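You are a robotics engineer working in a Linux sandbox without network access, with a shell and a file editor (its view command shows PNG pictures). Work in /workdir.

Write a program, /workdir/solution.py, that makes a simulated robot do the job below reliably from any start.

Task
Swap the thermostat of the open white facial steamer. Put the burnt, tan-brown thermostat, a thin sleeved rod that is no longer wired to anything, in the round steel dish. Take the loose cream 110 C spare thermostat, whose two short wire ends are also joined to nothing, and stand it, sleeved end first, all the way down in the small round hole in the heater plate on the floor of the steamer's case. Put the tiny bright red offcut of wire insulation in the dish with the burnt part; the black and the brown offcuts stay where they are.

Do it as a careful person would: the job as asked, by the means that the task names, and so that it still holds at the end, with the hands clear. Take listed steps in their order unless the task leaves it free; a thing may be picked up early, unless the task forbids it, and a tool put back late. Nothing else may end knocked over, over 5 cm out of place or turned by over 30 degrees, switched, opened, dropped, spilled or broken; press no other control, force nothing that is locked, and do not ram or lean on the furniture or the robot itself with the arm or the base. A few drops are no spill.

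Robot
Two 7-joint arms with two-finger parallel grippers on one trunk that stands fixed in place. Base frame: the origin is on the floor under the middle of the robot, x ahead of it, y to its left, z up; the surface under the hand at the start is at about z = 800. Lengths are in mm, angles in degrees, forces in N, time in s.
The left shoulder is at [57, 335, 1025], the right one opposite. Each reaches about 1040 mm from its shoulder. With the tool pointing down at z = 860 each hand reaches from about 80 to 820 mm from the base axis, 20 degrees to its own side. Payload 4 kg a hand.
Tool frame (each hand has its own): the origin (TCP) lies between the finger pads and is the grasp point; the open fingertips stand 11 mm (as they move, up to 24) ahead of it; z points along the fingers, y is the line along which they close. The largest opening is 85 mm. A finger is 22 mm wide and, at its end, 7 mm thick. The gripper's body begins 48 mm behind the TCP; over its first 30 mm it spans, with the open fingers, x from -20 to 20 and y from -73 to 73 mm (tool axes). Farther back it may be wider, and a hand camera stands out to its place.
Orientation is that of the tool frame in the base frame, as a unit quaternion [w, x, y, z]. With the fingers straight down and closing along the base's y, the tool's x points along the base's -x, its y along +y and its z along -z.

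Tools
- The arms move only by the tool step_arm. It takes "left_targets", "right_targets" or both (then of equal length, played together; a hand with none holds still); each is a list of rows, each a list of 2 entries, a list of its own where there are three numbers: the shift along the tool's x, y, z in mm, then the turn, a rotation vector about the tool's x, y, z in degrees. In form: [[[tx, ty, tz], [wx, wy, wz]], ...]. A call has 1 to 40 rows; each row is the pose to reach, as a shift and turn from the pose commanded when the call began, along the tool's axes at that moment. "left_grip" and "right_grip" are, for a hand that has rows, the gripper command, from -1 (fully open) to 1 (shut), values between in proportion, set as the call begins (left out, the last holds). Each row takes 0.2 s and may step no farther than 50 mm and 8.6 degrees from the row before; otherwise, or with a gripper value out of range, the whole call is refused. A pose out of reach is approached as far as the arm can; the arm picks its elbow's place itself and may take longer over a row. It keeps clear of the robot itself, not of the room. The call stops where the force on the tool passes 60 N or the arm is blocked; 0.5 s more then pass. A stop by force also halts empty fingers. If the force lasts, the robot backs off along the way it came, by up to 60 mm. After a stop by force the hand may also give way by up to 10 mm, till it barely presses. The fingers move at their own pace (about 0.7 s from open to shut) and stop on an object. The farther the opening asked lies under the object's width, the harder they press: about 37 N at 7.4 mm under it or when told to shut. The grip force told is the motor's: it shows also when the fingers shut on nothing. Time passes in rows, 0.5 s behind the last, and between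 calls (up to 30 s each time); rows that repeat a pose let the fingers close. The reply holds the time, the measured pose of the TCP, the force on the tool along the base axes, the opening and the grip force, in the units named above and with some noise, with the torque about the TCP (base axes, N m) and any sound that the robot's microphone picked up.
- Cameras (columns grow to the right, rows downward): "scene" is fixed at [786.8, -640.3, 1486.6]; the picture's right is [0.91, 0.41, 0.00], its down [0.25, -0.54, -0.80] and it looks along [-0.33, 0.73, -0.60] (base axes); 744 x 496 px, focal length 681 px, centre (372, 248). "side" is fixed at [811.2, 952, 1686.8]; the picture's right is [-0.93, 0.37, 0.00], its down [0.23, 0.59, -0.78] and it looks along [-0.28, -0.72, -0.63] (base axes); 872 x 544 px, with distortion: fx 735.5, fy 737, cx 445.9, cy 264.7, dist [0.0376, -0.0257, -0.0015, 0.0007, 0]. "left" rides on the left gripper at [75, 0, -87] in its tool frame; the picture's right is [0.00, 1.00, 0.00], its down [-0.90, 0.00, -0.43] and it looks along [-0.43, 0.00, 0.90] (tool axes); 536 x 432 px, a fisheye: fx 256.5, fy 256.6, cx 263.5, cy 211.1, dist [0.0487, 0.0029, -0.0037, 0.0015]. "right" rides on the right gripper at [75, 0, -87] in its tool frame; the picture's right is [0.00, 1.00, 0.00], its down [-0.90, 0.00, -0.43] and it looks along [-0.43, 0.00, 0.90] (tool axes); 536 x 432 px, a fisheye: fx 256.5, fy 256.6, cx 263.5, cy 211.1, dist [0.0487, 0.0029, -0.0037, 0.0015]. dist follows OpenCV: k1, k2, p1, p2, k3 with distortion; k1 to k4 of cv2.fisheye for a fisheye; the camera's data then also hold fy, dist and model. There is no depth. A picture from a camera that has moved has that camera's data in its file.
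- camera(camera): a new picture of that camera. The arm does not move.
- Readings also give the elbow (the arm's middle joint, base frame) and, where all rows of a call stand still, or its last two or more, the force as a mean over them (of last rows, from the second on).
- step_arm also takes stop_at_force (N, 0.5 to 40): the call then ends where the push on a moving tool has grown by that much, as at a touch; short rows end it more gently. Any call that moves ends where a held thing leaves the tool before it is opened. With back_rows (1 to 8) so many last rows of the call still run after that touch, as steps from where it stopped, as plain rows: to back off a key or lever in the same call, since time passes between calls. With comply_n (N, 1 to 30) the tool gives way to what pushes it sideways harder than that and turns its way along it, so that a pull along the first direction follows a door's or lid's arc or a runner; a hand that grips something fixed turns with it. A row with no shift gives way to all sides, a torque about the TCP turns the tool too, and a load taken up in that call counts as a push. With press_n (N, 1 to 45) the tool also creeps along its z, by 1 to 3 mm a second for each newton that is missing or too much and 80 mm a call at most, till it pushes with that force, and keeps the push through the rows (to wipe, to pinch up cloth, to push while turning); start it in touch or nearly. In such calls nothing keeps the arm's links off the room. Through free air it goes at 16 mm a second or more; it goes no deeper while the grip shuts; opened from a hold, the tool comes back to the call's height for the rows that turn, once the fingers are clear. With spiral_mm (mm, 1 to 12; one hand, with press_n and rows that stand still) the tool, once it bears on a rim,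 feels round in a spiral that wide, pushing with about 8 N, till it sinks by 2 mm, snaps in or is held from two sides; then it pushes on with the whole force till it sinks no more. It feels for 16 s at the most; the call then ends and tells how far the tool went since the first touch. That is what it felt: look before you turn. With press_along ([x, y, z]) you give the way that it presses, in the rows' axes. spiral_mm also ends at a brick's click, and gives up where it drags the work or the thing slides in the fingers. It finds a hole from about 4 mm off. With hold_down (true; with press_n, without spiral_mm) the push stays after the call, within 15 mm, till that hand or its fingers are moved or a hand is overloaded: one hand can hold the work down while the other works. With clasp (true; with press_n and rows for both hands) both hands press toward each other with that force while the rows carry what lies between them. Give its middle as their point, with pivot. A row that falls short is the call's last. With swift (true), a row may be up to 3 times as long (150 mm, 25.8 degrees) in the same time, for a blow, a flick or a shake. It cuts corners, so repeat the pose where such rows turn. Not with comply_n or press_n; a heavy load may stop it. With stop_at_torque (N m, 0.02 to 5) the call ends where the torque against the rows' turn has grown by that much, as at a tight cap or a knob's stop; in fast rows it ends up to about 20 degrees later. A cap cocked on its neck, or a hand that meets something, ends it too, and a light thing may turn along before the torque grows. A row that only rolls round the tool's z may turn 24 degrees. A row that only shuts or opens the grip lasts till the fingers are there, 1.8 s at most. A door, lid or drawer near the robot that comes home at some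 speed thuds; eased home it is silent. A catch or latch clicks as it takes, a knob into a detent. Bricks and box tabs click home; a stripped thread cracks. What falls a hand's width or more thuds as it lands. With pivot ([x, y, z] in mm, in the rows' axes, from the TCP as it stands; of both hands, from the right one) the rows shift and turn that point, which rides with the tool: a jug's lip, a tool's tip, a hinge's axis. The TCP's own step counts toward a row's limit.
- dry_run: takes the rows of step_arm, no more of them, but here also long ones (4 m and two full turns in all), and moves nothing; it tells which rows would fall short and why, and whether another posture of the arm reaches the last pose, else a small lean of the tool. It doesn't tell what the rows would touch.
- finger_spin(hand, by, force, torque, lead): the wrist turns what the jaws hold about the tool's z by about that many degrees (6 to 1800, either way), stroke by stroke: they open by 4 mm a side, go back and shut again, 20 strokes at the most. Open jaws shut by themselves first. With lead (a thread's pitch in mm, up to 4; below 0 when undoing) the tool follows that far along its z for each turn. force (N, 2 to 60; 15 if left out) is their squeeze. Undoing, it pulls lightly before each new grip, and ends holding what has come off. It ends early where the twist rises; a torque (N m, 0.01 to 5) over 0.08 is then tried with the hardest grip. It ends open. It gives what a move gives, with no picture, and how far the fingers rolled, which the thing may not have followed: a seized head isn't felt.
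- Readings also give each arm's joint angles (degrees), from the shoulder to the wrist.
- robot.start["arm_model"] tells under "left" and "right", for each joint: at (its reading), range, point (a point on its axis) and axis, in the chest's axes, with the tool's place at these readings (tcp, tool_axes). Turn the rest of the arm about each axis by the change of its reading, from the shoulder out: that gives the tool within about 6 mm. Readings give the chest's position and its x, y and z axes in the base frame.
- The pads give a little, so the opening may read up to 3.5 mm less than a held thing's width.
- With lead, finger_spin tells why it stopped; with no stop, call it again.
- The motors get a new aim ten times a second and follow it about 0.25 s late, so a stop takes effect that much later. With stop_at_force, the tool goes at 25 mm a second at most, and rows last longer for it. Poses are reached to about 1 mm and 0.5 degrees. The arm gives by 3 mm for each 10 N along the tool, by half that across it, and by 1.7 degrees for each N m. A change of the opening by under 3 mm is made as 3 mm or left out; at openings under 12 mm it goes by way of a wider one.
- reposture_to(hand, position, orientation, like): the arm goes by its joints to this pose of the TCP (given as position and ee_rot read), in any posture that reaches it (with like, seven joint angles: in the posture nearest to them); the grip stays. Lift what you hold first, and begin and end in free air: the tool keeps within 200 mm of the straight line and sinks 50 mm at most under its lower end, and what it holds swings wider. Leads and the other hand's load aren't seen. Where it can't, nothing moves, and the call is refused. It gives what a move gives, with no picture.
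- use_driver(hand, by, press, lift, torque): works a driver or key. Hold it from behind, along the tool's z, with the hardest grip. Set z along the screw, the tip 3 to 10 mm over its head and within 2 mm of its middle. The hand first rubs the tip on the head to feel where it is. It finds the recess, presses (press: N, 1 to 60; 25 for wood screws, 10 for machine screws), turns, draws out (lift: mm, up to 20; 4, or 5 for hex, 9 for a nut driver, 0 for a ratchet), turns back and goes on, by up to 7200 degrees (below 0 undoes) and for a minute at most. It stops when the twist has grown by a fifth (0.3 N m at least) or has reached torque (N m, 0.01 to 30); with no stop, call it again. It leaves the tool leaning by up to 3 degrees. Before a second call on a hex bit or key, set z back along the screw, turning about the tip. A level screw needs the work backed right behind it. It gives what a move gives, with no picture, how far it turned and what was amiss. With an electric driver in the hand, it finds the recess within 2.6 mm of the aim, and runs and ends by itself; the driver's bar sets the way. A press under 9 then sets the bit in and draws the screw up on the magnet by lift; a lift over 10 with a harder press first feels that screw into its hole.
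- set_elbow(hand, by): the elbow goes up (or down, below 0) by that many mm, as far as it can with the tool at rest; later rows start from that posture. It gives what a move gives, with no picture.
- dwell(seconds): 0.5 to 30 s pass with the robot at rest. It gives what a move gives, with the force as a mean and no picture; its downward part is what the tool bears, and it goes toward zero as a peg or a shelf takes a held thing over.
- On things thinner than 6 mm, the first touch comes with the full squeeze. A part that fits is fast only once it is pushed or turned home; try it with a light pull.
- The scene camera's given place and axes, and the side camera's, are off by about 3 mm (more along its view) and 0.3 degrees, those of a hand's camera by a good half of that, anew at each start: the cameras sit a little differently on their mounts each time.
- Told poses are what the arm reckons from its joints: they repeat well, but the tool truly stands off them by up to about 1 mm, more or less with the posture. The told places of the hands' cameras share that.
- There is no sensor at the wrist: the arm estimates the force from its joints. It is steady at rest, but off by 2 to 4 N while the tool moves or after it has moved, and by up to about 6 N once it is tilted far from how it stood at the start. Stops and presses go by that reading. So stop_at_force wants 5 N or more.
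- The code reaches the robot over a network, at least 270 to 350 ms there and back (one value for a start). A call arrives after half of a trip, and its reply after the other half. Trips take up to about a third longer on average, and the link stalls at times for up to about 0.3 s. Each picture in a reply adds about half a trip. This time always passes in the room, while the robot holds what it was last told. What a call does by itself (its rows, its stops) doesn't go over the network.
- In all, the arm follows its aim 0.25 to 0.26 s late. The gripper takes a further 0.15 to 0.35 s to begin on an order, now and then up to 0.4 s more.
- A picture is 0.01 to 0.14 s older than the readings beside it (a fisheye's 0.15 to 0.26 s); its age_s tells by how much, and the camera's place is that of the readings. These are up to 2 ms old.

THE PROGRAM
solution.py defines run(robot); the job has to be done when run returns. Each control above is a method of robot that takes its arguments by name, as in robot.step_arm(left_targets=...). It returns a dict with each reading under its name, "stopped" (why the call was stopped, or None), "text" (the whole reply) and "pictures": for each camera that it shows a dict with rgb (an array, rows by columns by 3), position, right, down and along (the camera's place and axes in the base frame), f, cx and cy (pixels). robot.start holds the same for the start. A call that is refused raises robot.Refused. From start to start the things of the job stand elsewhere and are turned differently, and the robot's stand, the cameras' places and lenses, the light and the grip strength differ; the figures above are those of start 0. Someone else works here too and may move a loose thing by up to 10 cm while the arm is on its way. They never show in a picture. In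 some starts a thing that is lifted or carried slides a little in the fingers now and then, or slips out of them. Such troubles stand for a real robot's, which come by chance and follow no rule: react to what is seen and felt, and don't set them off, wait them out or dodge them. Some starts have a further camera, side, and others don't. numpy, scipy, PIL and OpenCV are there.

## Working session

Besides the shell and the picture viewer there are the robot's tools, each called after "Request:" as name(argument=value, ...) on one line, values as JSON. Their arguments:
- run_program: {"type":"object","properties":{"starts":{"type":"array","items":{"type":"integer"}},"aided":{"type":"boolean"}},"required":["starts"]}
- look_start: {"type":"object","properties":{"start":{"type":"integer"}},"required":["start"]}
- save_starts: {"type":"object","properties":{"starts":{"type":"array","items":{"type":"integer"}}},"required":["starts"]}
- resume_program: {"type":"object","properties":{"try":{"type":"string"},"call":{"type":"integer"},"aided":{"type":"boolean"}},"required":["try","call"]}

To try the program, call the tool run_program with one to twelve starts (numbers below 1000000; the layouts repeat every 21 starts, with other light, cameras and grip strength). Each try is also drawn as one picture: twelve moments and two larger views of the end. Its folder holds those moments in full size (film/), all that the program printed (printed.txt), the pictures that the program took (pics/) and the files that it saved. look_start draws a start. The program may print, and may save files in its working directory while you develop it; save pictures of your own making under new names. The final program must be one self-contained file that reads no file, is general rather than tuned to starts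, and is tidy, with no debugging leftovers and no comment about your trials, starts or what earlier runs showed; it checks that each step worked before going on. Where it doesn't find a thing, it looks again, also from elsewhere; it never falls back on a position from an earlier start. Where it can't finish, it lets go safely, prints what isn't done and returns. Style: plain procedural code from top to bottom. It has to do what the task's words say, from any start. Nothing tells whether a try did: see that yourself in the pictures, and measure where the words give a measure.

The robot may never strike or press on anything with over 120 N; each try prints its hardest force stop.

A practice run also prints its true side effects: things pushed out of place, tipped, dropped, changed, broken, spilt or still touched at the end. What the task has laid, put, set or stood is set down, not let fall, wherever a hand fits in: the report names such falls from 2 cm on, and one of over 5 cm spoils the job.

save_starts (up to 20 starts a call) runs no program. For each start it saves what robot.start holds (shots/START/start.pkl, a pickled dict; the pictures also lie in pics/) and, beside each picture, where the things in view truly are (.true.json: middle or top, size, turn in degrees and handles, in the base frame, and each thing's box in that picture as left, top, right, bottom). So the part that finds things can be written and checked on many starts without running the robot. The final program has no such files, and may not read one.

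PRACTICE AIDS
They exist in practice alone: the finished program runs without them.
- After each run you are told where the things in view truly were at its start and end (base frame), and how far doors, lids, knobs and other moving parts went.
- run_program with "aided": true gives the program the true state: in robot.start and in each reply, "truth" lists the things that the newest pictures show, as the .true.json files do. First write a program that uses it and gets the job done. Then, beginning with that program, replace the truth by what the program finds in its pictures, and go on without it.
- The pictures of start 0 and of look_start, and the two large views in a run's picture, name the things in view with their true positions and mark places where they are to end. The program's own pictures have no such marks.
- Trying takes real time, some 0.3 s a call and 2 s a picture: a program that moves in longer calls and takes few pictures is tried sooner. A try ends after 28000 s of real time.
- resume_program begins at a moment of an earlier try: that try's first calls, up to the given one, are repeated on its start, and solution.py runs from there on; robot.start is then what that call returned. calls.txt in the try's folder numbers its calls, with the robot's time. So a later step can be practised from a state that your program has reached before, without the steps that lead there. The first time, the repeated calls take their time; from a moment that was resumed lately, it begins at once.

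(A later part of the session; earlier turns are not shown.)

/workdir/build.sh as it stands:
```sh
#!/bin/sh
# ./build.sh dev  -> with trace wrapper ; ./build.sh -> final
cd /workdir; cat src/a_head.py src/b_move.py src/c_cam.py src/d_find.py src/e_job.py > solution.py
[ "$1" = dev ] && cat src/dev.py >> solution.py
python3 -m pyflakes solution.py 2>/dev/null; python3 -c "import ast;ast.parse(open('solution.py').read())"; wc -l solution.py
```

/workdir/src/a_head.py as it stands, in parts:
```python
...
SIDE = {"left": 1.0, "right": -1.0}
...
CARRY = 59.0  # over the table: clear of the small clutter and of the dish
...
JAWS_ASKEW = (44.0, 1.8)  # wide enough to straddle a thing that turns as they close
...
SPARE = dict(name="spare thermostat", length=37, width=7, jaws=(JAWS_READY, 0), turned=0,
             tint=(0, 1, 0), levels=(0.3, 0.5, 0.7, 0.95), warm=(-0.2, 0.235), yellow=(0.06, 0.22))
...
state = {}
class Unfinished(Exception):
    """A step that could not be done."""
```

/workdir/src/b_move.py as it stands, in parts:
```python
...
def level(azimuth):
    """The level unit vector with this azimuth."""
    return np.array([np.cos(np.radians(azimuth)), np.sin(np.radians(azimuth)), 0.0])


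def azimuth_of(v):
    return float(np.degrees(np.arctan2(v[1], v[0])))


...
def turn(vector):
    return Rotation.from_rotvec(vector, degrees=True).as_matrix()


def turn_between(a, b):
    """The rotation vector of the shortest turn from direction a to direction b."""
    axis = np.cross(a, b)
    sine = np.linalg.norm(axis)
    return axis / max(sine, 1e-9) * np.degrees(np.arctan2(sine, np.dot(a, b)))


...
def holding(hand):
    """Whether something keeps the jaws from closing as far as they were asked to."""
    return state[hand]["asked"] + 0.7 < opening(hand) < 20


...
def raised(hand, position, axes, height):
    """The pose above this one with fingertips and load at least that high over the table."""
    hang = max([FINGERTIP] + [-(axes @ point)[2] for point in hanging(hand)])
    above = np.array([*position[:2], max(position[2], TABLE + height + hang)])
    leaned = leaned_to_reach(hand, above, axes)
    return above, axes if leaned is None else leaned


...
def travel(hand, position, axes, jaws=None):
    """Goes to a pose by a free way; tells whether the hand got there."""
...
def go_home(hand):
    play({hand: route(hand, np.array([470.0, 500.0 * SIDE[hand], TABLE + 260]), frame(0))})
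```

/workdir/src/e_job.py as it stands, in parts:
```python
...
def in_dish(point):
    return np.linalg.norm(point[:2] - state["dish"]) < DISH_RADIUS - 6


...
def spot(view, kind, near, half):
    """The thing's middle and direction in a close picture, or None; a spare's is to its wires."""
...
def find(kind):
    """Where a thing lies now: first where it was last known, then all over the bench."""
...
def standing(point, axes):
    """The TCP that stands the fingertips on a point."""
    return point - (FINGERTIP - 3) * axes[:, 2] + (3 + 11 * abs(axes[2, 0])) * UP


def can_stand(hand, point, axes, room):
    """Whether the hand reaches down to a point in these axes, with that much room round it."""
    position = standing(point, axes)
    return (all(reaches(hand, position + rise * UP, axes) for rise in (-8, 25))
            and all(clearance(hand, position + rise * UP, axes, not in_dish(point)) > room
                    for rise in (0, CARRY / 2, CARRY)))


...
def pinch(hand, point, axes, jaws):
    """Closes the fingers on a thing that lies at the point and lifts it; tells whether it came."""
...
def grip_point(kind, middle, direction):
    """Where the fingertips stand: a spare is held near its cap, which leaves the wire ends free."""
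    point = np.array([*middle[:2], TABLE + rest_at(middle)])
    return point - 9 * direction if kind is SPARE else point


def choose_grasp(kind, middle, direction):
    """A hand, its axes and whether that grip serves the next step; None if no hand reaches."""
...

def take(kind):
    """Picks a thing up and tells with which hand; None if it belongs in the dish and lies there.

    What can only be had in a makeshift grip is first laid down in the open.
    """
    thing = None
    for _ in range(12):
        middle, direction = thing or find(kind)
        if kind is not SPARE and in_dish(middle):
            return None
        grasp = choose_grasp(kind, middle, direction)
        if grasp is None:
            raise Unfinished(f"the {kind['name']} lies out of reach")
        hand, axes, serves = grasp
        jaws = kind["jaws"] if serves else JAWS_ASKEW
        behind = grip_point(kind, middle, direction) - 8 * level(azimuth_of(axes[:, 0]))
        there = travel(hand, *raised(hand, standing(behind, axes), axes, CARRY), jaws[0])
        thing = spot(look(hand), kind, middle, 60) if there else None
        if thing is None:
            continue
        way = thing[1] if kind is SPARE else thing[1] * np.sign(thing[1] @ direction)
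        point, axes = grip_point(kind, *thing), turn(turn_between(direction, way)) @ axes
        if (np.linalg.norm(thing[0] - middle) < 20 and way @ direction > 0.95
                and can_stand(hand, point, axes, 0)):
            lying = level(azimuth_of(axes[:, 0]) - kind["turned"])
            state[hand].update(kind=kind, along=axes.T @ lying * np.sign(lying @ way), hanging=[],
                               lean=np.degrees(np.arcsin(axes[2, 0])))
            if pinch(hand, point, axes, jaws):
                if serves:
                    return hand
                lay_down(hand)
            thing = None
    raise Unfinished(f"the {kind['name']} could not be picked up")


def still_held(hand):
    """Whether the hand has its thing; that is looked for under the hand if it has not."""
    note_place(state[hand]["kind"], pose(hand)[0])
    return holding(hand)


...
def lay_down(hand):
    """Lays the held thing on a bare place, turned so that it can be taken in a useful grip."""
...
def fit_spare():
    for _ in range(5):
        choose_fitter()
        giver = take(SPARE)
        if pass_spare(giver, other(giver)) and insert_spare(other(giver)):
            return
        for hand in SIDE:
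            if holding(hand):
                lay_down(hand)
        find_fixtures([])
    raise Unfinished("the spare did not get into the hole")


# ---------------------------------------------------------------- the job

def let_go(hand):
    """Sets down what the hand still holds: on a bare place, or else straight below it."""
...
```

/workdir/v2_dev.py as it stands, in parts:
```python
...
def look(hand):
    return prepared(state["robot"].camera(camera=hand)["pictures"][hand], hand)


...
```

View /workdir/runs/019_start1003/pics/026_left.png

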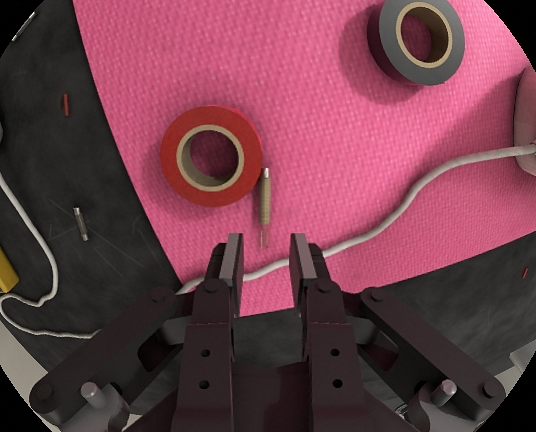

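```bash
cd /workdir && python3 - <<'E'
s=open('src/e_job.py').read()
old=s[s.index('def take(kind):'):s.index('def still_held')]
new='''def take(kind):
    """Picks a thing up and tells with which hand; None if it belongs in the dish and lies there.

    After a miss the fingers come down a little to one side, as something may be in their way.
    What can only be had in a makeshift grip is first laid down in the open.
    """
    thing, misses = None, 0
    for _ in range(12):
        middle, direction = thing or find(kind)
        if kind is not SPARE and in_dish(middle):
            return None
        grasp = choose_grasp(kind, middle, direction)
        if grasp is None:
            raise Unfinished(f"the {kind['name']} lies out of reach")
        hand, axes, serves = grasp
        jaws = kind["jaws"] if serves else JAWS_ASKEW
        ahead = level(azimuth_of(axes[:, 0]))
        behind = grip_point(kind, middle, direction) - 8 * ahead
        there = travel(hand, *raised(hand, standing(behind, axes), axes, CARRY), jaws[0])
        thing = spot(look(hand), kind, middle, 60) if there else None
        if thing is None:
            continue
        way = thing[1] if kind is SPARE else thing[1] * np.sign(thing[1] @ direction)
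        point, axes = grip_point(kind, *thing), turn(turn_between(direction, way)) @ axes
        if (np.linalg.norm(thing[0] - middle) < 20 and way @ direction > 0.95
                and can_stand(hand, point, axes, 0)):
            lying = level(azimuth_of(axes[:, 0]) - kind["turned"])
            state[hand].update(kind=kind, along=axes.T @ lying * np.sign(lying @ way), hanging=[],
                               lean=np.degrees(np.arcsin(axes[2, 0])))
            aside = (0, -1, 1)[misses % 3] * kind["length"] / 3
            if not pinch(hand, point + aside * level(azimuth_of(axes[:, 0])), axes, jaws):
                misses += 1
            elif serves and not (aside and kind is SPARE):
                return hand
            else:
                lay_down(hand)
                misses = 0
            thing = None
    raise Unfinished(f"the {kind['name']} could not be picked up")


'''
s=s.replace(old,new)
s=s.replace('''        ahead = level(azimuth_of(axes[:, 0]))
        behind = grip_point(kind, middle, direction) - 8 * ahead
''','''        behind = grip_point(kind, middle, direction) - 8 * level(azimuth_of(axes[:, 0]))
''')
old=s[s.index('    for hand in SIDE:\n        if holding(hand):\n            let_go(hand)'):]
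new='''    for hand in SIDE:
        try:
            if holding(hand):
                let_go(hand)
            go_home(hand)
        except robot.Refused as trouble:
            print(f"The {hand} hand could not be cleared: {trouble}")
'''
s=s.replace(old,new)
open('src/e_job.py','w').write(s)
E
python3 tr.py runs/019_start1004 | cut -c1-1500; ./build.sh dev
```

```text
== runs/019_start1004
PLAN [('slip','travel<insert_spare','s',0.2),('knock',-1,24)] | SURVEY | f0.69 | f0.85 | f-0.0 | burnt@778,220(-1.0,-0.0) | burnt@776,220(-1.0,0.0) | pinch left = True | {l:[-7.1,-0.6,21.2] -90.0 90} | f0.8 | burnt@354,279(-1.0,0.0) | carry_to_dish left = True | f0.22 | spare@480,-171(-0.0,-1.0) | spare@481,-172(0.0,-1.0) | pinch left = True | {l:[17.9,0.3,20.7] -1.0 45} | pass_spare left right = True | SLIP injected right [435.5,-91.6,948.7] | KNOCK injected | insert_spare right = False | SURVEY | f0.69 | f0.43 | f0.43 | SURVEY | f0.76 | f0.27 | spot spare = None | f0.15 | spot spare = None | SURVEY | f0.07 | spot spare = None | f-0.0 | spot spare = None | SURVEY | f0.56 | spot spare = None | f0.94 | spot spare = None | SURVEY | f0.06 | spot spare = None | f-0.0 | spot spare = None | SURVEY | SURVEY
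1195 solution.py
```

Request:
run_program(starts=[40117,52230,63841,77452,81963,95274,106385,217496,328507,439618,540729,651830])

```text
start 40117: the program ran to its end; ended at 159 s after 73 calls; force stops 0; side effects: none; picture: runs/020_start40117/film.png
truly, at the start (base frame, mm): burnt thermostat middle [769.0, 220.0, 809.0], turned -90.0 degrees; steel parts dish middle [418.0, 92.0, 821.0], turned -180.0 degrees; spare thermostat middle [480.0, -181.0, 804.0], turned 0.0 degrees; heater hole top [723.0, -40.0, 819.0], turned -90.0 degrees; heat knob middle [595.0, -74.0, 889.0], turned to 35.0 degrees (shut -35.0, open 35.0); insulating tape middle [700.0, 285.0, 814.0], turned 50.0 degrees; white switch lead middle [655.0, 13.0, 900.0]; steamer cord middle [593.0, 441.0, 807.0]; steamer power switch middle [592.0, -19.0, 884.0], turned to -25.0 degrees (shut -25.0, open 25.0); white lamp lead middle [669.0, 26.0, 881.0]; blackened fuse middle [670.0, 420.0, 803.0], turned -11.0 degrees; brown wire middle [669.0, 5.0, 851.0]; blue wire middle [711.0, 14.0, 871.0]; red wire middle [696.0, -10.0, 884.0]; insulating tape middle [755.0, 145.0, 814.0], turned -70.0 degrees; arm set screw middle [691.0, -92.0, 886.0], turned to 0.0 degrees (shut 0.0, open 540.0)
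truly, at the end (base frame, mm): burnt thermostat middle [414.0, 110.0, 818.0], turned -91.0 degrees; steel parts dish middle [418.0, 92.0, 821.0], turned -180.0 degrees; spare thermostat middle [723.0, -40.0, 850.0], turned 11.0 degrees; heater hole top [723.0, -40.0, 819.0], turned -90.0 degrees; insulation offcut middle [419.0, 72.0, 816.0], turned -90.0 degrees; steamer cord middle [593.0, 441.0, 807.0]; pliers middle [609.0, -568.0, 808.0], turned -15.0 degrees; fuse test button middle [644.0, 630.0, 831.0], slid to -0.0 (shut 0.0, open 2.0); insulation offcut middle [645.0, -445.0, 802.0], turned 110.0 degrees; blackened fuse middle [670.0, 420.0, 803.0], turned -11.0 degrees; fuse tester middle [680.0, 630.0, 818.0], turned -90.0 degrees; steam nozzle middle [695.0, -300.0, 870.0], turned to 0.0 degrees (shut 0.0, open 90.0); insulating tape middle [715.0, -660.0, 809.0], turned -20.0 degrees; steamer plug middle [786.0, 485.0, 818.0], turned -90.0 degrees; insulating tape middle [700.0, 285.0, 814.0], turned 50.0 degrees
truly, parts that move: heat knob turns from -35 (shut) to 35 (open) degrees: 35 at the start, 35 to 35 on the way, 35 at the end; steamer power switch turns from -25 (shut) to 25 (open) degrees: -25 at the start, -25 to -25 on the way, -25 at the end; arm set screw turns from 0 (shut) to 540 (open) degrees: 0 at the start, 0 to 0 on the way, 0 at the end; steam nozzle turns from 0 (shut) to 90 (open) degrees: -0 at the start, -0 to -0 on the way, 0 at the end; rear strap screw turns from 0 (shut) to 540 (open) degrees: 0 at the start, 0 to 0 on the way, 0 at the end; fuse test button slides from 0 (shut) to 2 (open) mm: -0 at the start, -0 to -0 on the way, -0 at the end
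The burnt thermostat and the red offcut lie in the dish; the spare stands in the hole.

start 52230: the program ran to its end; ended at 164 s after 74 calls; force stops 0; side effects: none; picture: runs/020_start52230/film.png
truly, at the start (base frame, mm): burnt thermostat middle [769.0, 170.0, 809.0], turned -90.0 degrees; steel parts dish middle [361.0, 373.0, 821.0], turned -122.0 degrees; spare thermostat middle [480.0, -231.0, 804.0], turned 0.0 degrees; heater hole top [723.0, -90.0, 819.0], turned -90.0 degrees; heat knob middle [595.0, -124.0, 889.0], turned to 35.0 degrees (shut -35.0, open 35.0); steamer power switch middle [592.0, -69.0, 884.0], turned to -25.0 degrees (shut -25.0, open 25.0); white switch lead middle [655.0, -37.0, 900.0]; wired thermostat middle [646.0, -132.0, 844.0], turned 177.0 degrees; thermostat lead middle [664.0, -104.0, 861.0]; arm set screw middle [691.0, -142.0, 886.0], turned to 0.0 degrees (shut 0.0, open 540.0); thermostat lead middle [649.0, -80.0, 842.0]; red wire splice middle [705.0, -98.0, 882.0], turned 106.0 degrees; brown wire splice middle [669.0, -85.0, 842.0], turned 16.0 degrees; red wire middle [696.0, -60.0, 884.0]; facial steamer middle [695.0, -108.0, 875.0], turned -90.0 degrees; brown wire middle [669.0, -45.0, 851.0]
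truly, at the end (base frame, mm): burnt thermostat middle [356.0, 390.0, 818.0], turned -90.0 degrees; steel parts dish middle [361.0, 373.0, 821.0], turned -122.0 degrees; spare thermostat middle [722.0, -89.0, 850.0], turned 10.0 degrees; heater hole top [723.0, -90.0, 819.0], turned -90.0 degrees; insulation offcut middle [360.0, 351.0, 816.0], turned -90.0 degrees; fuse test button middle [644.0, 580.0, 831.0], slid to -0.0 (shut 0.0, open 2.0); steamer cord middle [593.0, 391.0, 807.0]; pliers middle [609.0, -618.0, 808.0], turned -15.0 degrees; insulation offcut middle [645.0, -495.0, 802.0], turned 110.0 degrees; steam nozzle middle [695.0, -350.0, 870.0], turned to 0.0 degrees (shut 0.0, open 90.0); fuse tester middle [680.0, 580.0, 818.0], turned -90.0 degrees; blackened fuse middle [670.0, 370.0, 803.0], turned -11.0 degrees; steamer plug middle [786.0, 435.0, 818.0], turned -90.0 degrees; insulating tape middle [715.0, -710.0, 809.0], turned -20.0 degrees; insulation offcut middle [765.0, 340.0, 802.0], turned 75.0 degrees; insulating tape middle [700.0, 235.0, 814.0], turned 50.0 degrees
truly, parts that move: heat knob turns from -35 (shut) to 35 (open) degrees: 35 at the start, 35 to 35 on the way, 35 at the end; steamer power switch turns from -25 (shut) to 25 (open) degrees: -25 at the start, -25 to -25 on the way, -25 at the end; arm set screw turns from 0 (shut) to 540 (open) degrees: 0 at the start, 0 to 0 on the way, 0 at the end; rear strap screw turns from 0 (shut) to 540 (open) degrees: 0 at the start, 0 to 0 on the way, 0 at the end; steam nozzle turns from 0 (shut) to 90 (open) degrees: -0 at the start, -0 to -0 on the way, 0 at the end; fuse test button slides from 0 (shut) to 2 (open) mm: -0 at the start, -0 to -0 on the way, -0 at the end;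 nose plate screw turns from 0 (shut) to 540 (open) degrees: 0 at the start, 0 to 0 on the way, 0 at the end
The burnt thermostat and the red offcut lie in the dish; the spare stands in the hole.

start 63841: the program ran to its end; ended at 155 s after 73 calls; force stops 0; side effects: none; picture: runs/020_start63841/film.png
truly, at the start (base frame, mm): burnt thermostat middle [769.0, 220.0, 809.0], turned -90.0 degrees; steel parts dish middle [356.0, 29.0, 821.0], turned 142.0 degrees; spare thermostat middle [480.0, -181.0, 804.0], turned 0.0 degrees; heater hole top [723.0, -40.0, 819.0], turned -90.0 degrees; insulation offcut middle [500.0, -50.0, 802.0], turned -90.0 degrees; heat knob middle [595.0, -74.0, 889.0], turned to 35.0 degrees (shut -35.0, open 35.0); steam nozzle middle [695.0, -300.0, 870.0], turned to -0.0 degrees (shut 0.0, open 90.0); steamer power switch middle [592.0, -19.0, 884.0], turned to -25.0 degrees (shut -25.0, open 25.0); arm set screw middle [691.0, -92.0, 886.0], turned to 0.0 degrees (shut 0.0, open 540.0); front strap screw middle [671.0, -98.0, 860.0], turned to 0.0 degrees (shut 0.0, open 540.0); wired thermostat middle [646.0, -82.0, 844.0], turned 177.0 degrees; thermostat lead middle [664.0, -54.0, 861.0]; rear strap screw middle [719.0, -98.0, 860.0], turned to 0.0 degrees (shut 0.0, open 540.0); red wire splice middle [705.0, -48.0, 882.0], turned 106.0 degrees; white switch lead middle [655.0, 13.0, 900.0]; facial steamer middle [695.0, -58.0, 875.0], turned -90.0 degrees
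truly, at the end (base frame, mm): burnt thermostat middle [350.0, 48.0, 818.0], turned -90.0 degrees; steel parts dish middle [356.0, 29.0, 821.0], turned 142.0 degrees; spare thermostat middle [723.0, -39.0, 850.0], turned 10.0 degrees; heater hole top [723.0, -40.0, 819.0], turned -90.0 degrees; insulation offcut middle [358.0, 12.0, 816.0], turned -90.0 degrees; steamer cord middle [593.0, 441.0, 807.0]; pliers middle [609.0, -568.0, 808.0], turned -15.0 degrees; insulation offcut middle [645.0, -445.0, 802.0], turned 110.0 degrees; fuse test button middle [644.0, 630.0, 831.0], slid to -0.0 (shut 0.0, open 2.0); blackened fuse middle [670.0, 420.0, 803.0], turned -11.0 degrees; fuse tester middle [680.0, 630.0, 818.0], turned -90.0 degrees; steam nozzle middle [695.0, -300.0, 870.0], turned to 0.0 degrees (shut 0.0, open 90.0); insulating tape middle [715.0, -660.0, 809.0], turned -20.0 degrees; steamer plug middle [786.0, 485.0, 818.0], turned -90.0 degrees; insulating tape middle [700.0, 285.0, 814.0], turned 50.0 degrees; insulation offcut middle [765.0, 390.0, 802.0], turned 75.0 degrees
truly, parts that move: heat knob turns from -35 (shut) to 35 (open) degrees: 35 at the start, 35 to 35 on the way, 35 at the end; steam nozzle turns from 0 (shut) to 90 (open) degrees: -0 at the start, -0 to -0 on the way, 0 at the end; steamer power switch turns from -25 (shut) to 25 (open) degrees: -25 at the start, -25 to -25 on the way, -25 at the end; arm set screw turns from 0 (shut) to 540 (open) degrees: 0 at the start, 0 to 0 on the way, 0 at the end; front strap screw turns from 0 (shut) to 540 (open) degrees: 0 at the start, 0 to 0 on the way, 0 at the end; rear strap screw turns from 0 (shut) to 540 (open) degrees: 0 at the start, 0 to 0 on the way, 0 at the end; nose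 plate screw turns from 0 (shut) to 540 (open) degrees: 0 at the start, 0 to 0 on the way, 0 at the end; fuse test button slides from 0 (shut) to 2 (open) mm: -0 at the start, -0 to -0 on the way, -0 at the end
The burnt thermostat and the red offcut lie in the dish; the spare stands in the hole.

start 77452: the program ran to its end; ended at 166 s after 74 calls; force stops 0; side effects: none; picture: runs/020_start77452/film.png
truly, at the start (base frame, mm): burnt thermostat middle [769.0, 220.0, 809.0], turned -90.0 degrees; steel parts dish middle [330.0, 393.0, 821.0], turned 152.0 degrees; spare thermostat middle [480.0, -181.0, 804.0], turned 0.0 degrees; heater hole top [723.0, -40.0, 819.0], turned -90.0 degrees; insulation offcut middle [500.0, -50.0, 802.0], turned -90.0 degrees; heat knob middle [595.0, -74.0, 889.0], turned to 35.0 degrees (shut -35.0, open 35.0); steamer power switch middle [592.0, -19.0, 884.0], turned to -25.0 degrees (shut -25.0, open 25.0); white switch lead middle [655.0, 13.0, 900.0]; white lamp lead middle [669.0, 26.0, 881.0]; wired thermostat middle [646.0, -82.0, 844.0], turned 177.0 degrees; steamer cord middle [593.0, 441.0, 807.0]; thermostat lead middle [664.0, -54.0, 861.0]; thermostat lead middle [649.0, -30.0, 842.0]; insulating tape middle [700.0, 285.0, 814.0], turned 50.0 degrees; red wire middle [696.0, -10.0, 884.0]; red wire splice middle [705.0, -48.0, 882.0], turned 106.0 degrees
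truly, at the end (base frame, mm): burnt thermostat middle [325.0, 414.0, 818.0], turned -90.0 degrees; steel parts dish middle [330.0, 393.0, 821.0], turned 152.0 degrees; spare thermostat middle [723.0, -39.0, 850.0], turned 10.0 degrees; heater hole top [723.0, -40.0, 819.0], turned -90.0 degrees; insulation offcut middle [335.0, 371.0, 816.0], turned -90.0 degrees; steamer cord middle [593.0, 441.0, 807.0]; pliers middle [609.0, -568.0, 808.0], turned -15.0 degrees; fuse test button middle [644.0, 630.0, 831.0], slid to -0.0 (shut 0.0, open 2.0); insulation offcut middle [645.0, -445.0, 802.0], turned 110.0 degrees; blackened fuse middle [670.0, 420.0, 803.0], turned -11.0 degrees; fuse tester middle [680.0, 630.0, 818.0], turned -90.0 degrees; steam nozzle middle [695.0, -300.0, 870.0], turned to 0.0 degrees (shut 0.0, open 90.0); insulating tape middle [715.0, -660.0, 809.0], turned -20.0 degrees; steamer plug middle [786.0, 485.0, 818.0], turned -90.0 degrees; insulating tape middle [700.0, 285.0, 814.0], turned 50.0 degrees
truly, parts that move: heat knob turns from -35 (shut) to 35 (open) degrees: 35 at the start, 35 to 35 on the way, 35 at the end; steamer power switch turns from -25 (shut) to 25 (open) degrees: -25 at the start, -25 to -25 on the way, -25 at the end; steam nozzle turns from 0 (shut) to 90 (open) degrees: -0 at the start, -0 to -0 on the way, 0 at the end; arm set screw turns from 0 (shut) to 540 (open) degrees: 0 at the start, 0 to 0 on the way, 0 at the end; fuse test button slides from 0 (shut) to 2 (open) mm: -0 at the start, -0 to -0 on the way, -0 at the end; rear strap screw turns from 0 (shut) to 540 (open) degrees: 0 at the start, 0 to 0 on the way, 0 at the end; nose plate screw turns from 0 (shut) to 540 (open) degrees: 0 at the start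, 0 to 0 on the way, 0 at the end
The burnt thermostat and the red offcut lie in the dish; the spare stands in the hole.

start 81963: the program ran to its end; ended at 152 s after 73 calls; force stops 0; side effects: none; picture: runs/020_start81963/film.png
truly, at the start (base frame, mm): burnt thermostat middle [769.0, 220.0, 809.0], turned -90.0 degrees; steel parts dish middle [405.0, 110.0, 821.0], turned -123.0 degrees; spare thermostat middle [480.0, -181.0, 804.0], turned 0.0 degrees; heater hole top [723.0, -40.0, 819.0], turned -90.0 degrees; insulation offcut middle [500.0, -50.0, 802.0], turned -90.0 degrees; heat knob middle [595.0, -74.0, 889.0], turned to 35.0 degrees (shut -35.0, open 35.0); steamer power switch middle [592.0, -19.0, 884.0], turned to -25.0 degrees (shut -25.0, open 25.0); white switch lead middle [655.0, 13.0, 900.0]; arm set screw middle [691.0, -92.0, 886.0], turned to 0.0 degrees (shut 0.0, open 540.0); wired thermostat middle [646.0, -82.0, 844.0], turned 177.0 degrees; thermostat lead middle [664.0, -54.0, 861.0]; thermostat lead middle [649.0, -30.0, 842.0]; red wire splice middle [705.0, -48.0, 882.0], turned 106.0 degrees; white lamp lead middle [669.0, 26.0, 881.0]; red wire middle [696.0, -10.0, 884.0]; facial steamer middle [695.0, -58.0, 875.0], turned -90.0 degrees
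truly, at the end (base frame, mm): burnt thermostat middle [398.0, 127.0, 818.0], turned -90.0 degrees; steel parts dish middle [405.0, 110.0, 821.0], turned -123.0 degrees; spare thermostat middle [723.0, -39.0, 850.0], turned 11.0 degrees; heater hole top [723.0, -40.0, 819.0], turned -90.0 degrees; insulation offcut middle [406.0, 91.0, 816.0], turned -90.0 degrees; steamer cord middle [593.0, 441.0, 807.0]; pliers middle [609.0, -568.0, 808.0], turned -15.0 degrees; fuse test button middle [644.0, 630.0, 831.0], slid to -0.0 (shut 0.0, open 2.0); insulation offcut middle [645.0, -445.0, 802.0], turned 110.0 degrees; blackened fuse middle [670.0, 420.0, 803.0], turned -11.0 degrees; fuse tester middle [680.0, 630.0, 818.0], turned -90.0 degrees; steam nozzle middle [695.0, -300.0, 870.0], turned to 0.0 degrees (shut 0.0, open 90.0); insulating tape middle [715.0, -660.0, 809.0], turned -20.0 degrees; steamer plug middle [786.0, 485.0, 818.0], turned -90.0 degrees; insulating tape middle [700.0, 285.0, 814.0], turned 50.0 degrees; insulation offcut middle [765.0, 390.0, 802.0], turned 75.0 degrees
truly, parts that move: heat knob turns from -35 (shut) to 35 (open) degrees: 35 at the start, 35 to 35 on the way, 35 at the end; steamer power switch turns from -25 (shut) to 25 (open) degrees: -25 at the start, -25 to -25 on the way, -25 at the end; arm set screw turns from 0 (shut) to 540 (open) degrees: 0 at the start, 0 to 0 on the way, 0 at the end; nose plate screw turns from 0 (shut) to 540 (open) degrees: 0 at the start, 0 to 0 on the way, 0 at the end; steam nozzle turns from 0 (shut) to 90 (open) degrees: -0 at the start, -0 to -0 on the way, 0 at the end; rear strap screw turns from 0 (shut) to 540 (open) degrees: 0 at the start, 0 to 0 on the way, 0 at the end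; fuse test button slides from 0 (shut) to 2 (open) mm: -0 at the start, -0 to -0 on the way, -0 at the end
The burnt thermostat and the red offcut lie in the dish; the spare stands in the hole.

start 95274: the program ran to its end; ended at 162 s after 74 calls; force stops 0; side effects: none; picture: runs/020_start95274/film.png
truly, at the start (base frame, mm): burnt thermostat middle [719.0, 220.0, 809.0], turned -90.0 degrees; steel parts dish middle [323.0, -39.0, 821.0], turned -78.0 degrees; spare thermostat middle [430.0, -181.0, 804.0], turned 0.0 degrees; heater hole top [673.0, -40.0, 819.0], turned -90.0 degrees; insulation offcut middle [450.0, -50.0, 802.0], turned -90.0 degrees; heat knob middle [545.0, -74.0, 889.0], turned to 35.0 degrees (shut -35.0, open 35.0); steamer power switch middle [542.0, -19.0, 884.0], turned to -25.0 degrees (shut -25.0, open 25.0); wired thermostat middle [596.0, -82.0, 844.0], turned 177.0 degrees; white switch lead middle [605.0, 13.0, 900.0]; thermostat lead middle [614.0, -54.0, 861.0]; red wire splice middle [655.0, -48.0, 882.0], turned 106.0 degrees; thermostat lead middle [599.0, -30.0, 842.0]; facial steamer middle [645.0, -58.0, 875.0], turned -90.0 degrees; red wire middle [646.0, -10.0, 884.0]; steam nozzle middle [645.0, -300.0, 870.0], turned to -0.0 degrees (shut 0.0, open 90.0); brown wire splice middle [619.0, -35.0, 842.0], turned 16.0 degrees
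truly, at the end (base frame, mm): burnt thermostat middle [318.0, -20.0, 818.0], turned -90.0 degrees; steel parts dish middle [323.0, -39.0, 821.0], turned -78.0 degrees; spare thermostat middle [675.0, -40.0, 850.0], turned 11.0 degrees; heater hole top [673.0, -40.0, 819.0], turned -90.0 degrees; steamer cord middle [543.0, 441.0, 807.0]; pliers middle [559.0, -568.0, 808.0], turned -15.0 degrees; insulation offcut middle [595.0, -445.0, 802.0], turned 110.0 degrees; fuse test button middle [594.0, 630.0, 831.0], slid to -0.0 (shut 0.0, open 2.0); blackened fuse middle [620.0, 420.0, 803.0], turned -11.0 degrees; fuse tester middle [630.0, 630.0, 818.0], turned -90.0 degrees; steam nozzle middle [645.0, -300.0, 870.0], turned to 0.0 degrees (shut 0.0, open 90.0); insulating tape middle [665.0, -660.0, 809.0], turned -20.0 degrees; steamer plug middle [736.0, 485.0, 818.0], turned -90.0 degrees; insulating tape middle [650.0, 285.0, 814.0], turned 50.0 degrees; outlet breaker middle [827.0, 556.0, 846.0], turned to 25.0 degrees (shut -25.0, open 25.0); glass fuse middle [795.0, 415.0, 803.0], turned -73.0 degrees
truly, parts that move: heat knob turns from -35 (shut) to 35 (open) degrees: 35 at the start, 35 to 35 on the way, 35 at the end; steamer power switch turns from -25 (shut) to 25 (open) degrees: -25 at the start, -25 to -25 on the way, -25 at the end; steam nozzle turns from 0 (shut) to 90 (open) degrees: -0 at the start, -0 to -0 on the way, 0 at the end; arm set screw turns from 0 (shut) to 540 (open) degrees: 0 at the start, 0 to 0 on the way, 0 at the end; fuse test button slides from 0 (shut) to 2 (open) mm: -0 at the start, -0 to -0 on the way, -0 at the end; outlet breaker turns from -25 (shut) to 25 (open) degrees: 25 at the start, 25 to 25 on the way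, 25 at the end; rear strap screw turns from 0 (shut) to 540 (open) degrees: 0 at the start, 0 to 0 on the way, 0 at the end
The burnt thermostat and the red offcut lie in the dish; the spare stands in the hole.

start 106385: the program ran to its end; ended at 163 s after 74 calls; force stops 0; side effects: none; picture: runs/020_start106385/film.png
truly, at the start (base frame, mm): burnt thermostat middle [769.0, 220.0, 809.0], turned -90.0 degrees; steel parts dish middle [322.0, 322.0, 821.0], turned 2.0 degrees; spare thermostat middle [480.0, -181.0, 804.0], turned 0.0 degrees; heater hole top [723.0, -40.0, 819.0], turned -90.0 degrees; insulation offcut middle [500.0, -50.0, 802.0], turned -90.0 degrees; heat knob middle [595.0, -74.0, 889.0], turned to 35.0 degrees (shut -35.0, open 35.0); steamer power switch middle [592.0, -19.0, 884.0], turned to -25.0 degrees (shut -25.0, open 25.0); white switch lead middle [655.0, 13.0, 900.0]; thermostat lead middle [664.0, -54.0, 861.0]; red wire splice middle [705.0, -48.0, 882.0], turned 106.0 degrees; white lamp lead middle [669.0, 26.0, 881.0]; red wire middle [696.0, -10.0, 884.0]; facial steamer middle [695.0, -58.0, 875.0], turned -90.0 degrees; brown wire middle [669.0, 5.0, 851.0]; steam nozzle middle [695.0, -300.0, 870.0], turned to -0.0 degrees (shut 0.0, open 90.0); blue wire middle [711.0, 14.0, 871.0]
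truly, at the end (base frame, mm): burnt thermostat middle [327.0, 340.0, 818.0], turned -120.0 degrees; steel parts dish middle [322.0, 322.0, 821.0], turned 2.0 degrees; spare thermostat middle [723.0, -39.0, 850.0], turned 10.0 degrees; heater hole top [723.0, -40.0, 819.0], turned -90.0 degrees; insulation offcut middle [313.0, 305.0, 816.0], turned -90.0 degrees; steamer cord middle [593.0, 441.0, 807.0]; pliers middle [609.0, -568.0, 808.0], turned -15.0 degrees; fuse test button middle [644.0, 630.0, 831.0], slid to -0.0 (shut 0.0, open 2.0); insulation offcut middle [645.0, -445.0, 802.0], turned 110.0 degrees; blackened fuse middle [670.0, 420.0, 803.0], turned -11.0 degrees; fuse tester middle [680.0, 630.0, 818.0], turned -90.0 degrees; steam nozzle middle [695.0, -300.0, 870.0], turned to 0.0 degrees (shut 0.0, open 90.0); insulating tape middle [715.0, -660.0, 809.0], turned -20.0 degrees; steamer plug middle [786.0, 485.0, 818.0], turned -90.0 degrees; insulating tape middle [700.0, 285.0, 814.0], turned 50.0 degrees
truly, parts that move: heat knob turns from -35 (shut) to 35 (open) degrees: 35 at the start, 35 to 35 on the way, 35 at the end; steamer power switch turns from -25 (shut) to 25 (open) degrees: -25 at the start, -25 to -25 on the way, -25 at the end; steam nozzle turns from 0 (shut) to 90 (open) degrees: -0 at the start, -0 to -0 on the way, 0 at the end; fuse test button slides from 0 (shut) to 2 (open) mm: -0 at the start, -0 to -0 on the way, -0 at the end; arm set screw turns from 0 (shut) to 540 (open) degrees: 0 at the start, 0 to 0 on the way, 0 at the end; rear strap screw turns from 0 (shut) to 540 (open) degrees: 0 at the start, 0 to 0 on the way, 0 at the end; nose plate screw turns from 0 (shut) to 540 (open) degrees: 0 at the start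, 0 to 0 on the way, 0 at the end
The burnt thermostat and the red offcut lie in the dish; the spare stands in the hole.

start 217496: the program ran to its end; ended at 162 s after 74 calls; force stops 0; side effects: none; picture: runs/020_start217496/film.png
truly, at the start (base frame, mm): burnt thermostat middle [769.0, 220.0, 809.0], turned -90.0 degrees; steel parts dish middle [322.0, 322.0, 821.0], turned 2.0 degrees; spare thermostat middle [480.0, -181.0, 804.0], turned 0.0 degrees; heater hole top [723.0, -40.0, 819.0], turned -90.0 degrees; insulation offcut middle [500.0, -50.0, 802.0], turned -90.0 degrees; heat knob middle [595.0, -74.0, 889.0], turned to 35.0 degrees (shut -35.0, open 35.0); steamer power switch middle [592.0, -19.0, 884.0], turned to -25.0 degrees (shut -25.0, open 25.0); white switch lead middle [655.0, 13.0, 900.0]; thermostat lead middle [664.0, -54.0, 861.0]; thermostat lead middle [649.0, -30.0, 842.0]; white lamp lead middle [669.0, 26.0, 881.0]; red wire splice middle [705.0, -48.0, 882.0], turned 106.0 degrees; red wire middle [696.0, -10.0, 884.0]; brown wire splice middle [669.0, -35.0, 842.0], turned 16.0 degrees; facial steamer middle [695.0, -58.0, 875.0], turned -90.0 degrees; brown wire middle [669.0, 5.0, 851.0]
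truly, at the end (base frame, mm): burnt thermostat middle [329.0, 343.0, 818.0], turned -120.0 degrees; steel parts dish middle [322.0, 322.0, 821.0], turned 2.0 degrees; spare thermostat middle [724.0, -40.0, 850.0], turned 10.0 degrees; heater hole top [723.0, -40.0, 819.0], turned -90.0 degrees; insulation offcut middle [313.0, 303.0, 816.0], turned -90.0 degrees; steamer cord middle [593.0, 441.0, 807.0]; pliers middle [609.0, -568.0, 808.0], turned -15.0 degrees; fuse test button middle [644.0, 630.0, 831.0], slid to -0.0 (shut 0.0, open 2.0); insulation offcut middle [645.0, -445.0, 802.0], turned 110.0 degrees; blackened fuse middle [670.0, 420.0, 803.0], turned -11.0 degrees; fuse tester middle [680.0, 630.0, 818.0], turned -90.0 degrees; steam nozzle middle [695.0, -300.0, 870.0], turned to 0.0 degrees (shut 0.0, open 90.0); insulating tape middle [715.0, -660.0, 809.0], turned -20.0 degrees; steamer plug middle [786.0, 485.0, 818.0], turned -90.0 degrees; insulating tape middle [700.0, 285.0, 814.0], turned 50.0 degrees
truly, parts that move: heat knob turns from -35 (shut) to 35 (open) degrees: 35 at the start, 35 to 35 on the way, 35 at the end; steamer power switch turns from -25 (shut) to 25 (open) degrees: -25 at the start, -25 to -25 on the way, -25 at the end; steam nozzle turns from 0 (shut) to 90 (open) degrees: -0 at the start, -0 to -0 on the way, 0 at the end; fuse test button slides from 0 (shut) to 2 (open) mm: -0 at the start, -0 to -0 on the way, -0 at the end; arm set screw turns from 0 (shut) to 540 (open) degrees: 0 at the start, 0 to 0 on the way, 0 at the end; rear strap screw turns from 0 (shut) to 540 (open) degrees: 0 at the start, 0 to 0 on the way, 0 at the end; nose plate screw turns from 0 (shut) to 540 (open) degrees: 0 at the start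, 0 to 0 on the way, 0 at the end
The burnt thermostat and the red offcut lie in the dish; the spare stands in the hole.

start 328507: the program ran to its end; ended at 171 s after 74 calls; force stops 0; side effects: none; picture: runs/020_start328507/film.png
truly, at the start (base frame, mm): burnt thermostat middle [769.0, 220.0, 809.0], turned -90.0 degrees; steel parts dish middle [330.0, 393.0, 821.0], turned 152.0 degrees; spare thermostat middle [480.0, -181.0, 804.0], turned 0.0 degrees; heater hole top [723.0, -40.0, 819.0], turned -90.0 degrees; insulation offcut middle [500.0, -50.0, 802.0], turned -90.0 degrees; heat knob middle [595.0, -74.0, 889.0], turned to 35.0 degrees (shut -35.0, open 35.0); steamer power switch middle [592.0, -19.0, 884.0], turned to -25.0 degrees (shut -25.0, open 25.0); white switch lead middle [655.0, 13.0, 900.0]; arm set screw middle [691.0, -92.0, 886.0], turned to 0.0 degrees (shut 0.0, open 540.0); wired thermostat middle [646.0, -82.0, 844.0], turned 177.0 degrees; steamer cord middle [593.0, 441.0, 807.0]; thermostat lead middle [664.0, -54.0, 861.0]; thermostat lead middle [649.0, -30.0, 842.0]; red wire splice middle [705.0, -48.0, 882.0], turned 106.0 degrees; insulating tape middle [700.0, 285.0, 814.0], turned 50.0 degrees; white lamp lead middle [669.0, 26.0, 881.0]
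truly, at the end (base frame, mm): burnt thermostat middle [324.0, 413.0, 818.0], turned -90.0 degrees; steel parts dish middle [330.0, 393.0, 821.0], turned 152.0 degrees; spare thermostat middle [723.0, -39.0, 850.0], turned 10.0 degrees; heater hole top [723.0, -40.0, 819.0], turned -90.0 degrees; insulation offcut middle [332.0, 372.0, 816.0], turned -90.0 degrees; steamer cord middle [593.0, 441.0, 807.0]; pliers middle [609.0, -568.0, 808.0], turned -15.0 degrees; fuse test button middle [644.0, 630.0, 831.0], slid to -0.0 (shut 0.0, open 2.0); insulation offcut middle [645.0, -445.0, 802.0], turned 110.0 degrees; blackened fuse middle [670.0, 420.0, 803.0], turned -11.0 degrees; fuse tester middle [680.0, 630.0, 818.0], turned -90.0 degrees; steam nozzle middle [695.0, -300.0, 870.0], turned to 0.0 degrees (shut 0.0, open 90.0); insulating tape middle [715.0, -660.0, 809.0], turned -20.0 degrees; steamer plug middle [786.0, 485.0, 818.0], turned -90.0 degrees; insulating tape middle [700.0, 285.0, 814.0], turned 50.0 degrees
truly, parts that move: heat knob turns from -35 (shut) to 35 (open) degrees: 35 at the start, 35 to 35 on the way, 35 at the end; steamer power switch turns from -25 (shut) to 25 (open) degrees: -25 at the start, -25 to -25 on the way, -25 at the end; arm set screw turns from 0 (shut) to 540 (open) degrees: 0 at the start, 0 to 0 on the way, 0 at the end; steam nozzle turns from 0 (shut) to 90 (open) degrees: -0 at the start, -0 to -0 on the way, 0 at the end; fuse test button slides from 0 (shut) to 2 (open) mm: -0 at the start, -0 to -0 on the way, -0 at the end; rear strap screw turns from 0 (shut) to 540 (open) degrees: 0 at the start, 0 to 0 on the way, 0 at the end; nose plate screw turns from 0 (shut) to 540 (open) degrees: 0 at the start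, 0 to 0 on the way, 0 at the end
The burnt thermostat and the red offcut lie in the dish; the spare stands in the hole.

start 439618: the program ran to its end; ended at 185 s after 83 calls; force stops 0; side effects: none; picture: runs/020_start439618/film.png
truly, at the start (base frame, mm): burnt thermostat middle [769.0, 220.0, 809.0], turned -90.0 degrees; steel parts dish middle [330.0, 393.0, 821.0], turned 152.0 degrees; spare thermostat middle [480.0, -181.0, 804.0], turned 0.0 degrees; heater hole top [723.0, -40.0, 819.0], turned -90.0 degrees; insulation offcut middle [500.0, -50.0, 802.0], turned -90.0 degrees; steamer power switch middle [592.0, -19.0, 884.0], turned to -25.0 degrees (shut -25.0, open 25.0); heat knob middle [595.0, -74.0, 889.0], turned to 35.0 degrees (shut -35.0, open 35.0); white switch lead middle [655.0, 13.0, 900.0]; white lamp lead middle [669.0, 26.0, 881.0]; brown wire middle [669.0, 5.0, 851.0]; red wire middle [696.0, -10.0, 884.0]; insulating tape middle [700.0, 285.0, 814.0], turned 50.0 degrees; thermostat lead middle [649.0, -30.0, 842.0]; blue wire middle [711.0, 14.0, 871.0]; steamer cord middle [593.0, 441.0, 807.0]; wired thermostat middle [646.0, -82.0, 844.0], turned 177.0 degrees
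truly, at the end (base frame, mm): burnt thermostat middle [323.0, 413.0, 818.0], turned -90.0 degrees; steel parts dish middle [330.0, 393.0, 821.0], turned 152.0 degrees; spare thermostat middle [723.0, -39.0, 850.0], turned 10.0 degrees; heater hole top [723.0, -40.0, 819.0], turned -90.0 degrees; insulation offcut middle [332.0, 372.0, 816.0], turned 127.0 degrees; steamer cord middle [593.0, 441.0, 807.0]; pliers middle [609.0, -568.0, 808.0], turned -15.0 degrees; fuse test button middle [644.0, 630.0, 831.0], slid to -0.0 (shut 0.0, open 2.0); insulation offcut middle [645.0, -445.0, 802.0], turned 110.0 degrees; blackened fuse middle [670.0, 420.0, 803.0], turned -11.0 degrees; fuse tester middle [680.0, 630.0, 818.0], turned -90.0 degrees; steam nozzle middle [695.0, -300.0, 870.0], turned to 0.0 degrees (shut 0.0, open 90.0); insulating tape middle [715.0, -660.0, 809.0], turned -20.0 degrees; steamer plug middle [786.0, 485.0, 818.0], turned -90.0 degrees; insulating tape middle [700.0, 285.0, 814.0], turned 50.0 degrees; insulation offcut middle [765.0, 390.0, 802.0], turned 75.0 degrees
truly, parts that move: steamer power switch turns from -25 (shut) to 25 (open) degrees: -25 at the start, -25 to -25 on the way, -25 at the end; heat knob turns from -35 (shut) to 35 (open) degrees: 35 at the start, 35 to 35 on the way, 35 at the end; steam nozzle turns from 0 (shut) to 90 (open) degrees: -0 at the start, -0 to -0 on the way, 0 at the end; fuse test button slides from 0 (shut) to 2 (open) mm: -0 at the start, -0 to -0 on the way, -0 at the end; arm set screw turns from 0 (shut) to 540 (open) degrees: 0 at the start, 0 to 0 on the way, 0 at the end; rear strap screw turns from 0 (shut) to 540 (open) degrees: 0 at the start, 0 to 0 on the way, 0 at the end
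The burnt thermostat and the red offcut lie in the dish; the spare stands in the hole.

start 540729: the program ran to its end; ended at 159 s after 73 calls; force stops 0; side effects: none; picture: runs/020_start540729/film.png
truly, at the start (base frame, mm): burnt thermostat middle [769.0, 220.0, 809.0], turned -90.0 degrees; steel parts dish middle [405.0, 110.0, 821.0], turned -123.0 degrees; spare thermostat middle [480.0, -181.0, 804.0], turned 0.0 degrees; heater hole top [723.0, -40.0, 819.0], turned -90.0 degrees; insulation offcut middle [500.0, -50.0, 802.0], turned -90.0 degrees; heat knob middle [595.0, -74.0, 889.0], turned to 35.0 degrees (shut -35.0, open 35.0); steamer power switch middle [592.0, -19.0, 884.0], turned to -25.0 degrees (shut -25.0, open 25.0); white switch lead middle [655.0, 13.0, 900.0]; wired thermostat middle [646.0, -82.0, 844.0], turned 177.0 degrees; thermostat lead middle [664.0, -54.0, 861.0]; red wire splice middle [705.0, -48.0, 882.0], turned 106.0 degrees; thermostat lead middle [649.0, -30.0, 842.0]; white lamp lead middle [669.0, 26.0, 881.0]; red wire middle [696.0, -10.0, 884.0]; facial steamer middle [695.0, -58.0, 875.0], turned -90.0 degrees; brown wire splice middle [669.0, -35.0, 842.0], turned 16.0 degrees
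truly, at the end (base frame, mm): burnt thermostat middle [397.0, 132.0, 818.0], turned -90.0 degrees; steel parts dish middle [405.0, 110.0, 821.0], turned -123.0 degrees; spare thermostat middle [722.0, -40.0, 850.0], turned 10.0 degrees; heater hole top [723.0, -40.0, 819.0], turned -90.0 degrees; insulation offcut middle [407.0, 90.0, 816.0], turned -90.0 degrees; steamer cord middle [593.0, 441.0, 807.0]; pliers middle [609.0, -568.0, 808.0], turned -15.0 degrees; fuse test button middle [644.0, 630.0, 831.0], slid to -0.0 (shut 0.0, open 2.0); insulation offcut middle [645.0, -445.0, 802.0], turned 110.0 degrees; blackened fuse middle [670.0, 420.0, 803.0], turned -11.0 degrees; fuse tester middle [680.0, 630.0, 818.0], turned -90.0 degrees; steam nozzle middle [695.0, -300.0, 870.0], turned to 0.0 degrees (shut 0.0, open 90.0); insulating tape middle [715.0, -660.0, 809.0], turned -20.0 degrees; steamer plug middle [786.0, 485.0, 818.0], turned -90.0 degrees; insulating tape middle [700.0, 285.0, 814.0], turned 50.0 degrees; insulation offcut middle [765.0, 390.0, 802.0], turned 75.0 degrees
truly, parts that move: heat knob turns from -35 (shut) to 35 (open) degrees: 35 at the start, 35 to 35 on the way, 35 at the end; steamer power switch turns from -25 (shut) to 25 (open) degrees: -25 at the start, -25 to -25 on the way, -25 at the end; steam nozzle turns from 0 (shut) to 90 (open) degrees: -0 at the start, -0 to -0 on the way, 0 at the end; arm set screw turns from 0 (shut) to 540 (open) degrees: 0 at the start, 0 to 0 on the way, 0 at the end; rear strap screw turns from 0 (shut) to 540 (open) degrees: 0 at the start, 0 to 0 on the way, 0 at the end; fuse test button slides from 0 (shut) to 2 (open) mm: -0 at the start, -0 to -0 on the way, -0 at the end
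The burnt thermostat and the red offcut lie in the dish; the spare stands in the hole.

start 651830: the program ran to its end; ended at 166 s after 74 calls; force stops 0; side effects: none; picture: runs/020_start651830/film.png
truly, at the start (base frame, mm): burnt thermostat middle [769.0, 170.0, 809.0], turned -90.0 degrees; steel parts dish middle [365.0, 365.0, 821.0], turned -24.0 degrees; spare thermostat middle [480.0, -231.0, 804.0], turned 0.0 degrees; heater hole top [723.0, -90.0, 819.0], turned -90.0 degrees; insulation offcut middle [500.0, -100.0, 802.0], turned -90.0 degrees; heat knob middle [595.0, -124.0, 889.0], turned to 35.0 degrees (shut -35.0, open 35.0); steamer power switch middle [592.0, -69.0, 884.0], turned to -25.0 degrees (shut -25.0, open 25.0); white switch lead middle [655.0, -37.0, 900.0]; wired thermostat middle [646.0, -132.0, 844.0], turned 177.0 degrees; thermostat lead middle [664.0, -104.0, 861.0]; arm set screw middle [691.0, -141.0, 886.0], turned to 0.0 degrees (shut 0.0, open 540.0); thermostat lead middle [649.0, -80.0, 842.0]; white lamp lead middle [669.0, -24.0, 881.0]; red wire splice middle [705.0, -98.0, 882.0], turned 106.0 degrees; brown wire splice middle [669.0, -85.0, 842.0], turned 16.0 degrees; facial steamer middle [695.0, -107.0, 875.0], turned -90.0 degrees
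truly, at the end (base frame, mm): burnt thermostat middle [357.0, 386.0, 818.0], turned -90.0 degrees; steel parts dish middle [365.0, 365.0, 821.0], turned -24.0 degrees; spare thermostat middle [723.0, -90.0, 850.0], turned 10.0 degrees; heater hole top [723.0, -90.0, 819.0], turned -90.0 degrees; insulation offcut middle [366.0, 345.0, 816.0], turned -90.0 degrees; fuse test button middle [644.0, 580.0, 831.0], slid to -0.0 (shut 0.0, open 2.0); steamer cord middle [593.0, 391.0, 807.0]; pliers middle [609.0, -618.0, 808.0], turned -15.0 degrees; insulation offcut middle [645.0, -495.0, 802.0], turned 110.0 degrees; steam nozzle middle [695.0, -350.0, 870.0], turned to 0.0 degrees (shut 0.0, open 90.0); fuse tester middle [680.0, 580.0, 818.0], turned -90.0 degrees; blackened fuse middle [670.0, 370.0, 803.0], turned -11.0 degrees; steamer plug middle [786.0, 435.0, 818.0], turned -90.0 degrees; insulating tape middle [715.0, -710.0, 809.0], turned -20.0 degrees; insulating tape middle [700.0, 235.0, 814.0], turned 50.0 degrees; heat knob middle [595.0, -124.0, 889.0], turned to 35.0 degrees (shut -35.0, open 35.0)
truly, parts that move: heat knob turns from -35 (shut) to 35 (open) degrees: 35 at the start, 35 to 35 on the way, 35 at the end; steamer power switch turns from -25 (shut) to 25 (open) degrees: -25 at the start, -25 to -25 on the way, -25 at the end; arm set screw turns from 0 (shut) to 540 (open) degrees: 0 at the start, 0 to 0 on the way, 0 at the end; steam nozzle turns from 0 (shut) to 90 (open) degrees: -0 at the start, -0 to -0 on the way, 0 at the end; fuse test button slides from 0 (shut) to 2 (open) mm: -0 at the start, -0 to -0 on the way, -0 at the end; rear strap screw turns from 0 (shut) to 540 (open) degrees: 0 at the start, 0 to 0 on the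 way, 0 at the end; nose plate screw turns from 0 (shut) to 540 (open) degrees: 0 at the start, 0 to 0 on the way, 0 at the end
The burnt thermostat and the red offcut lie in the dish; the spare stands in the hole.
```

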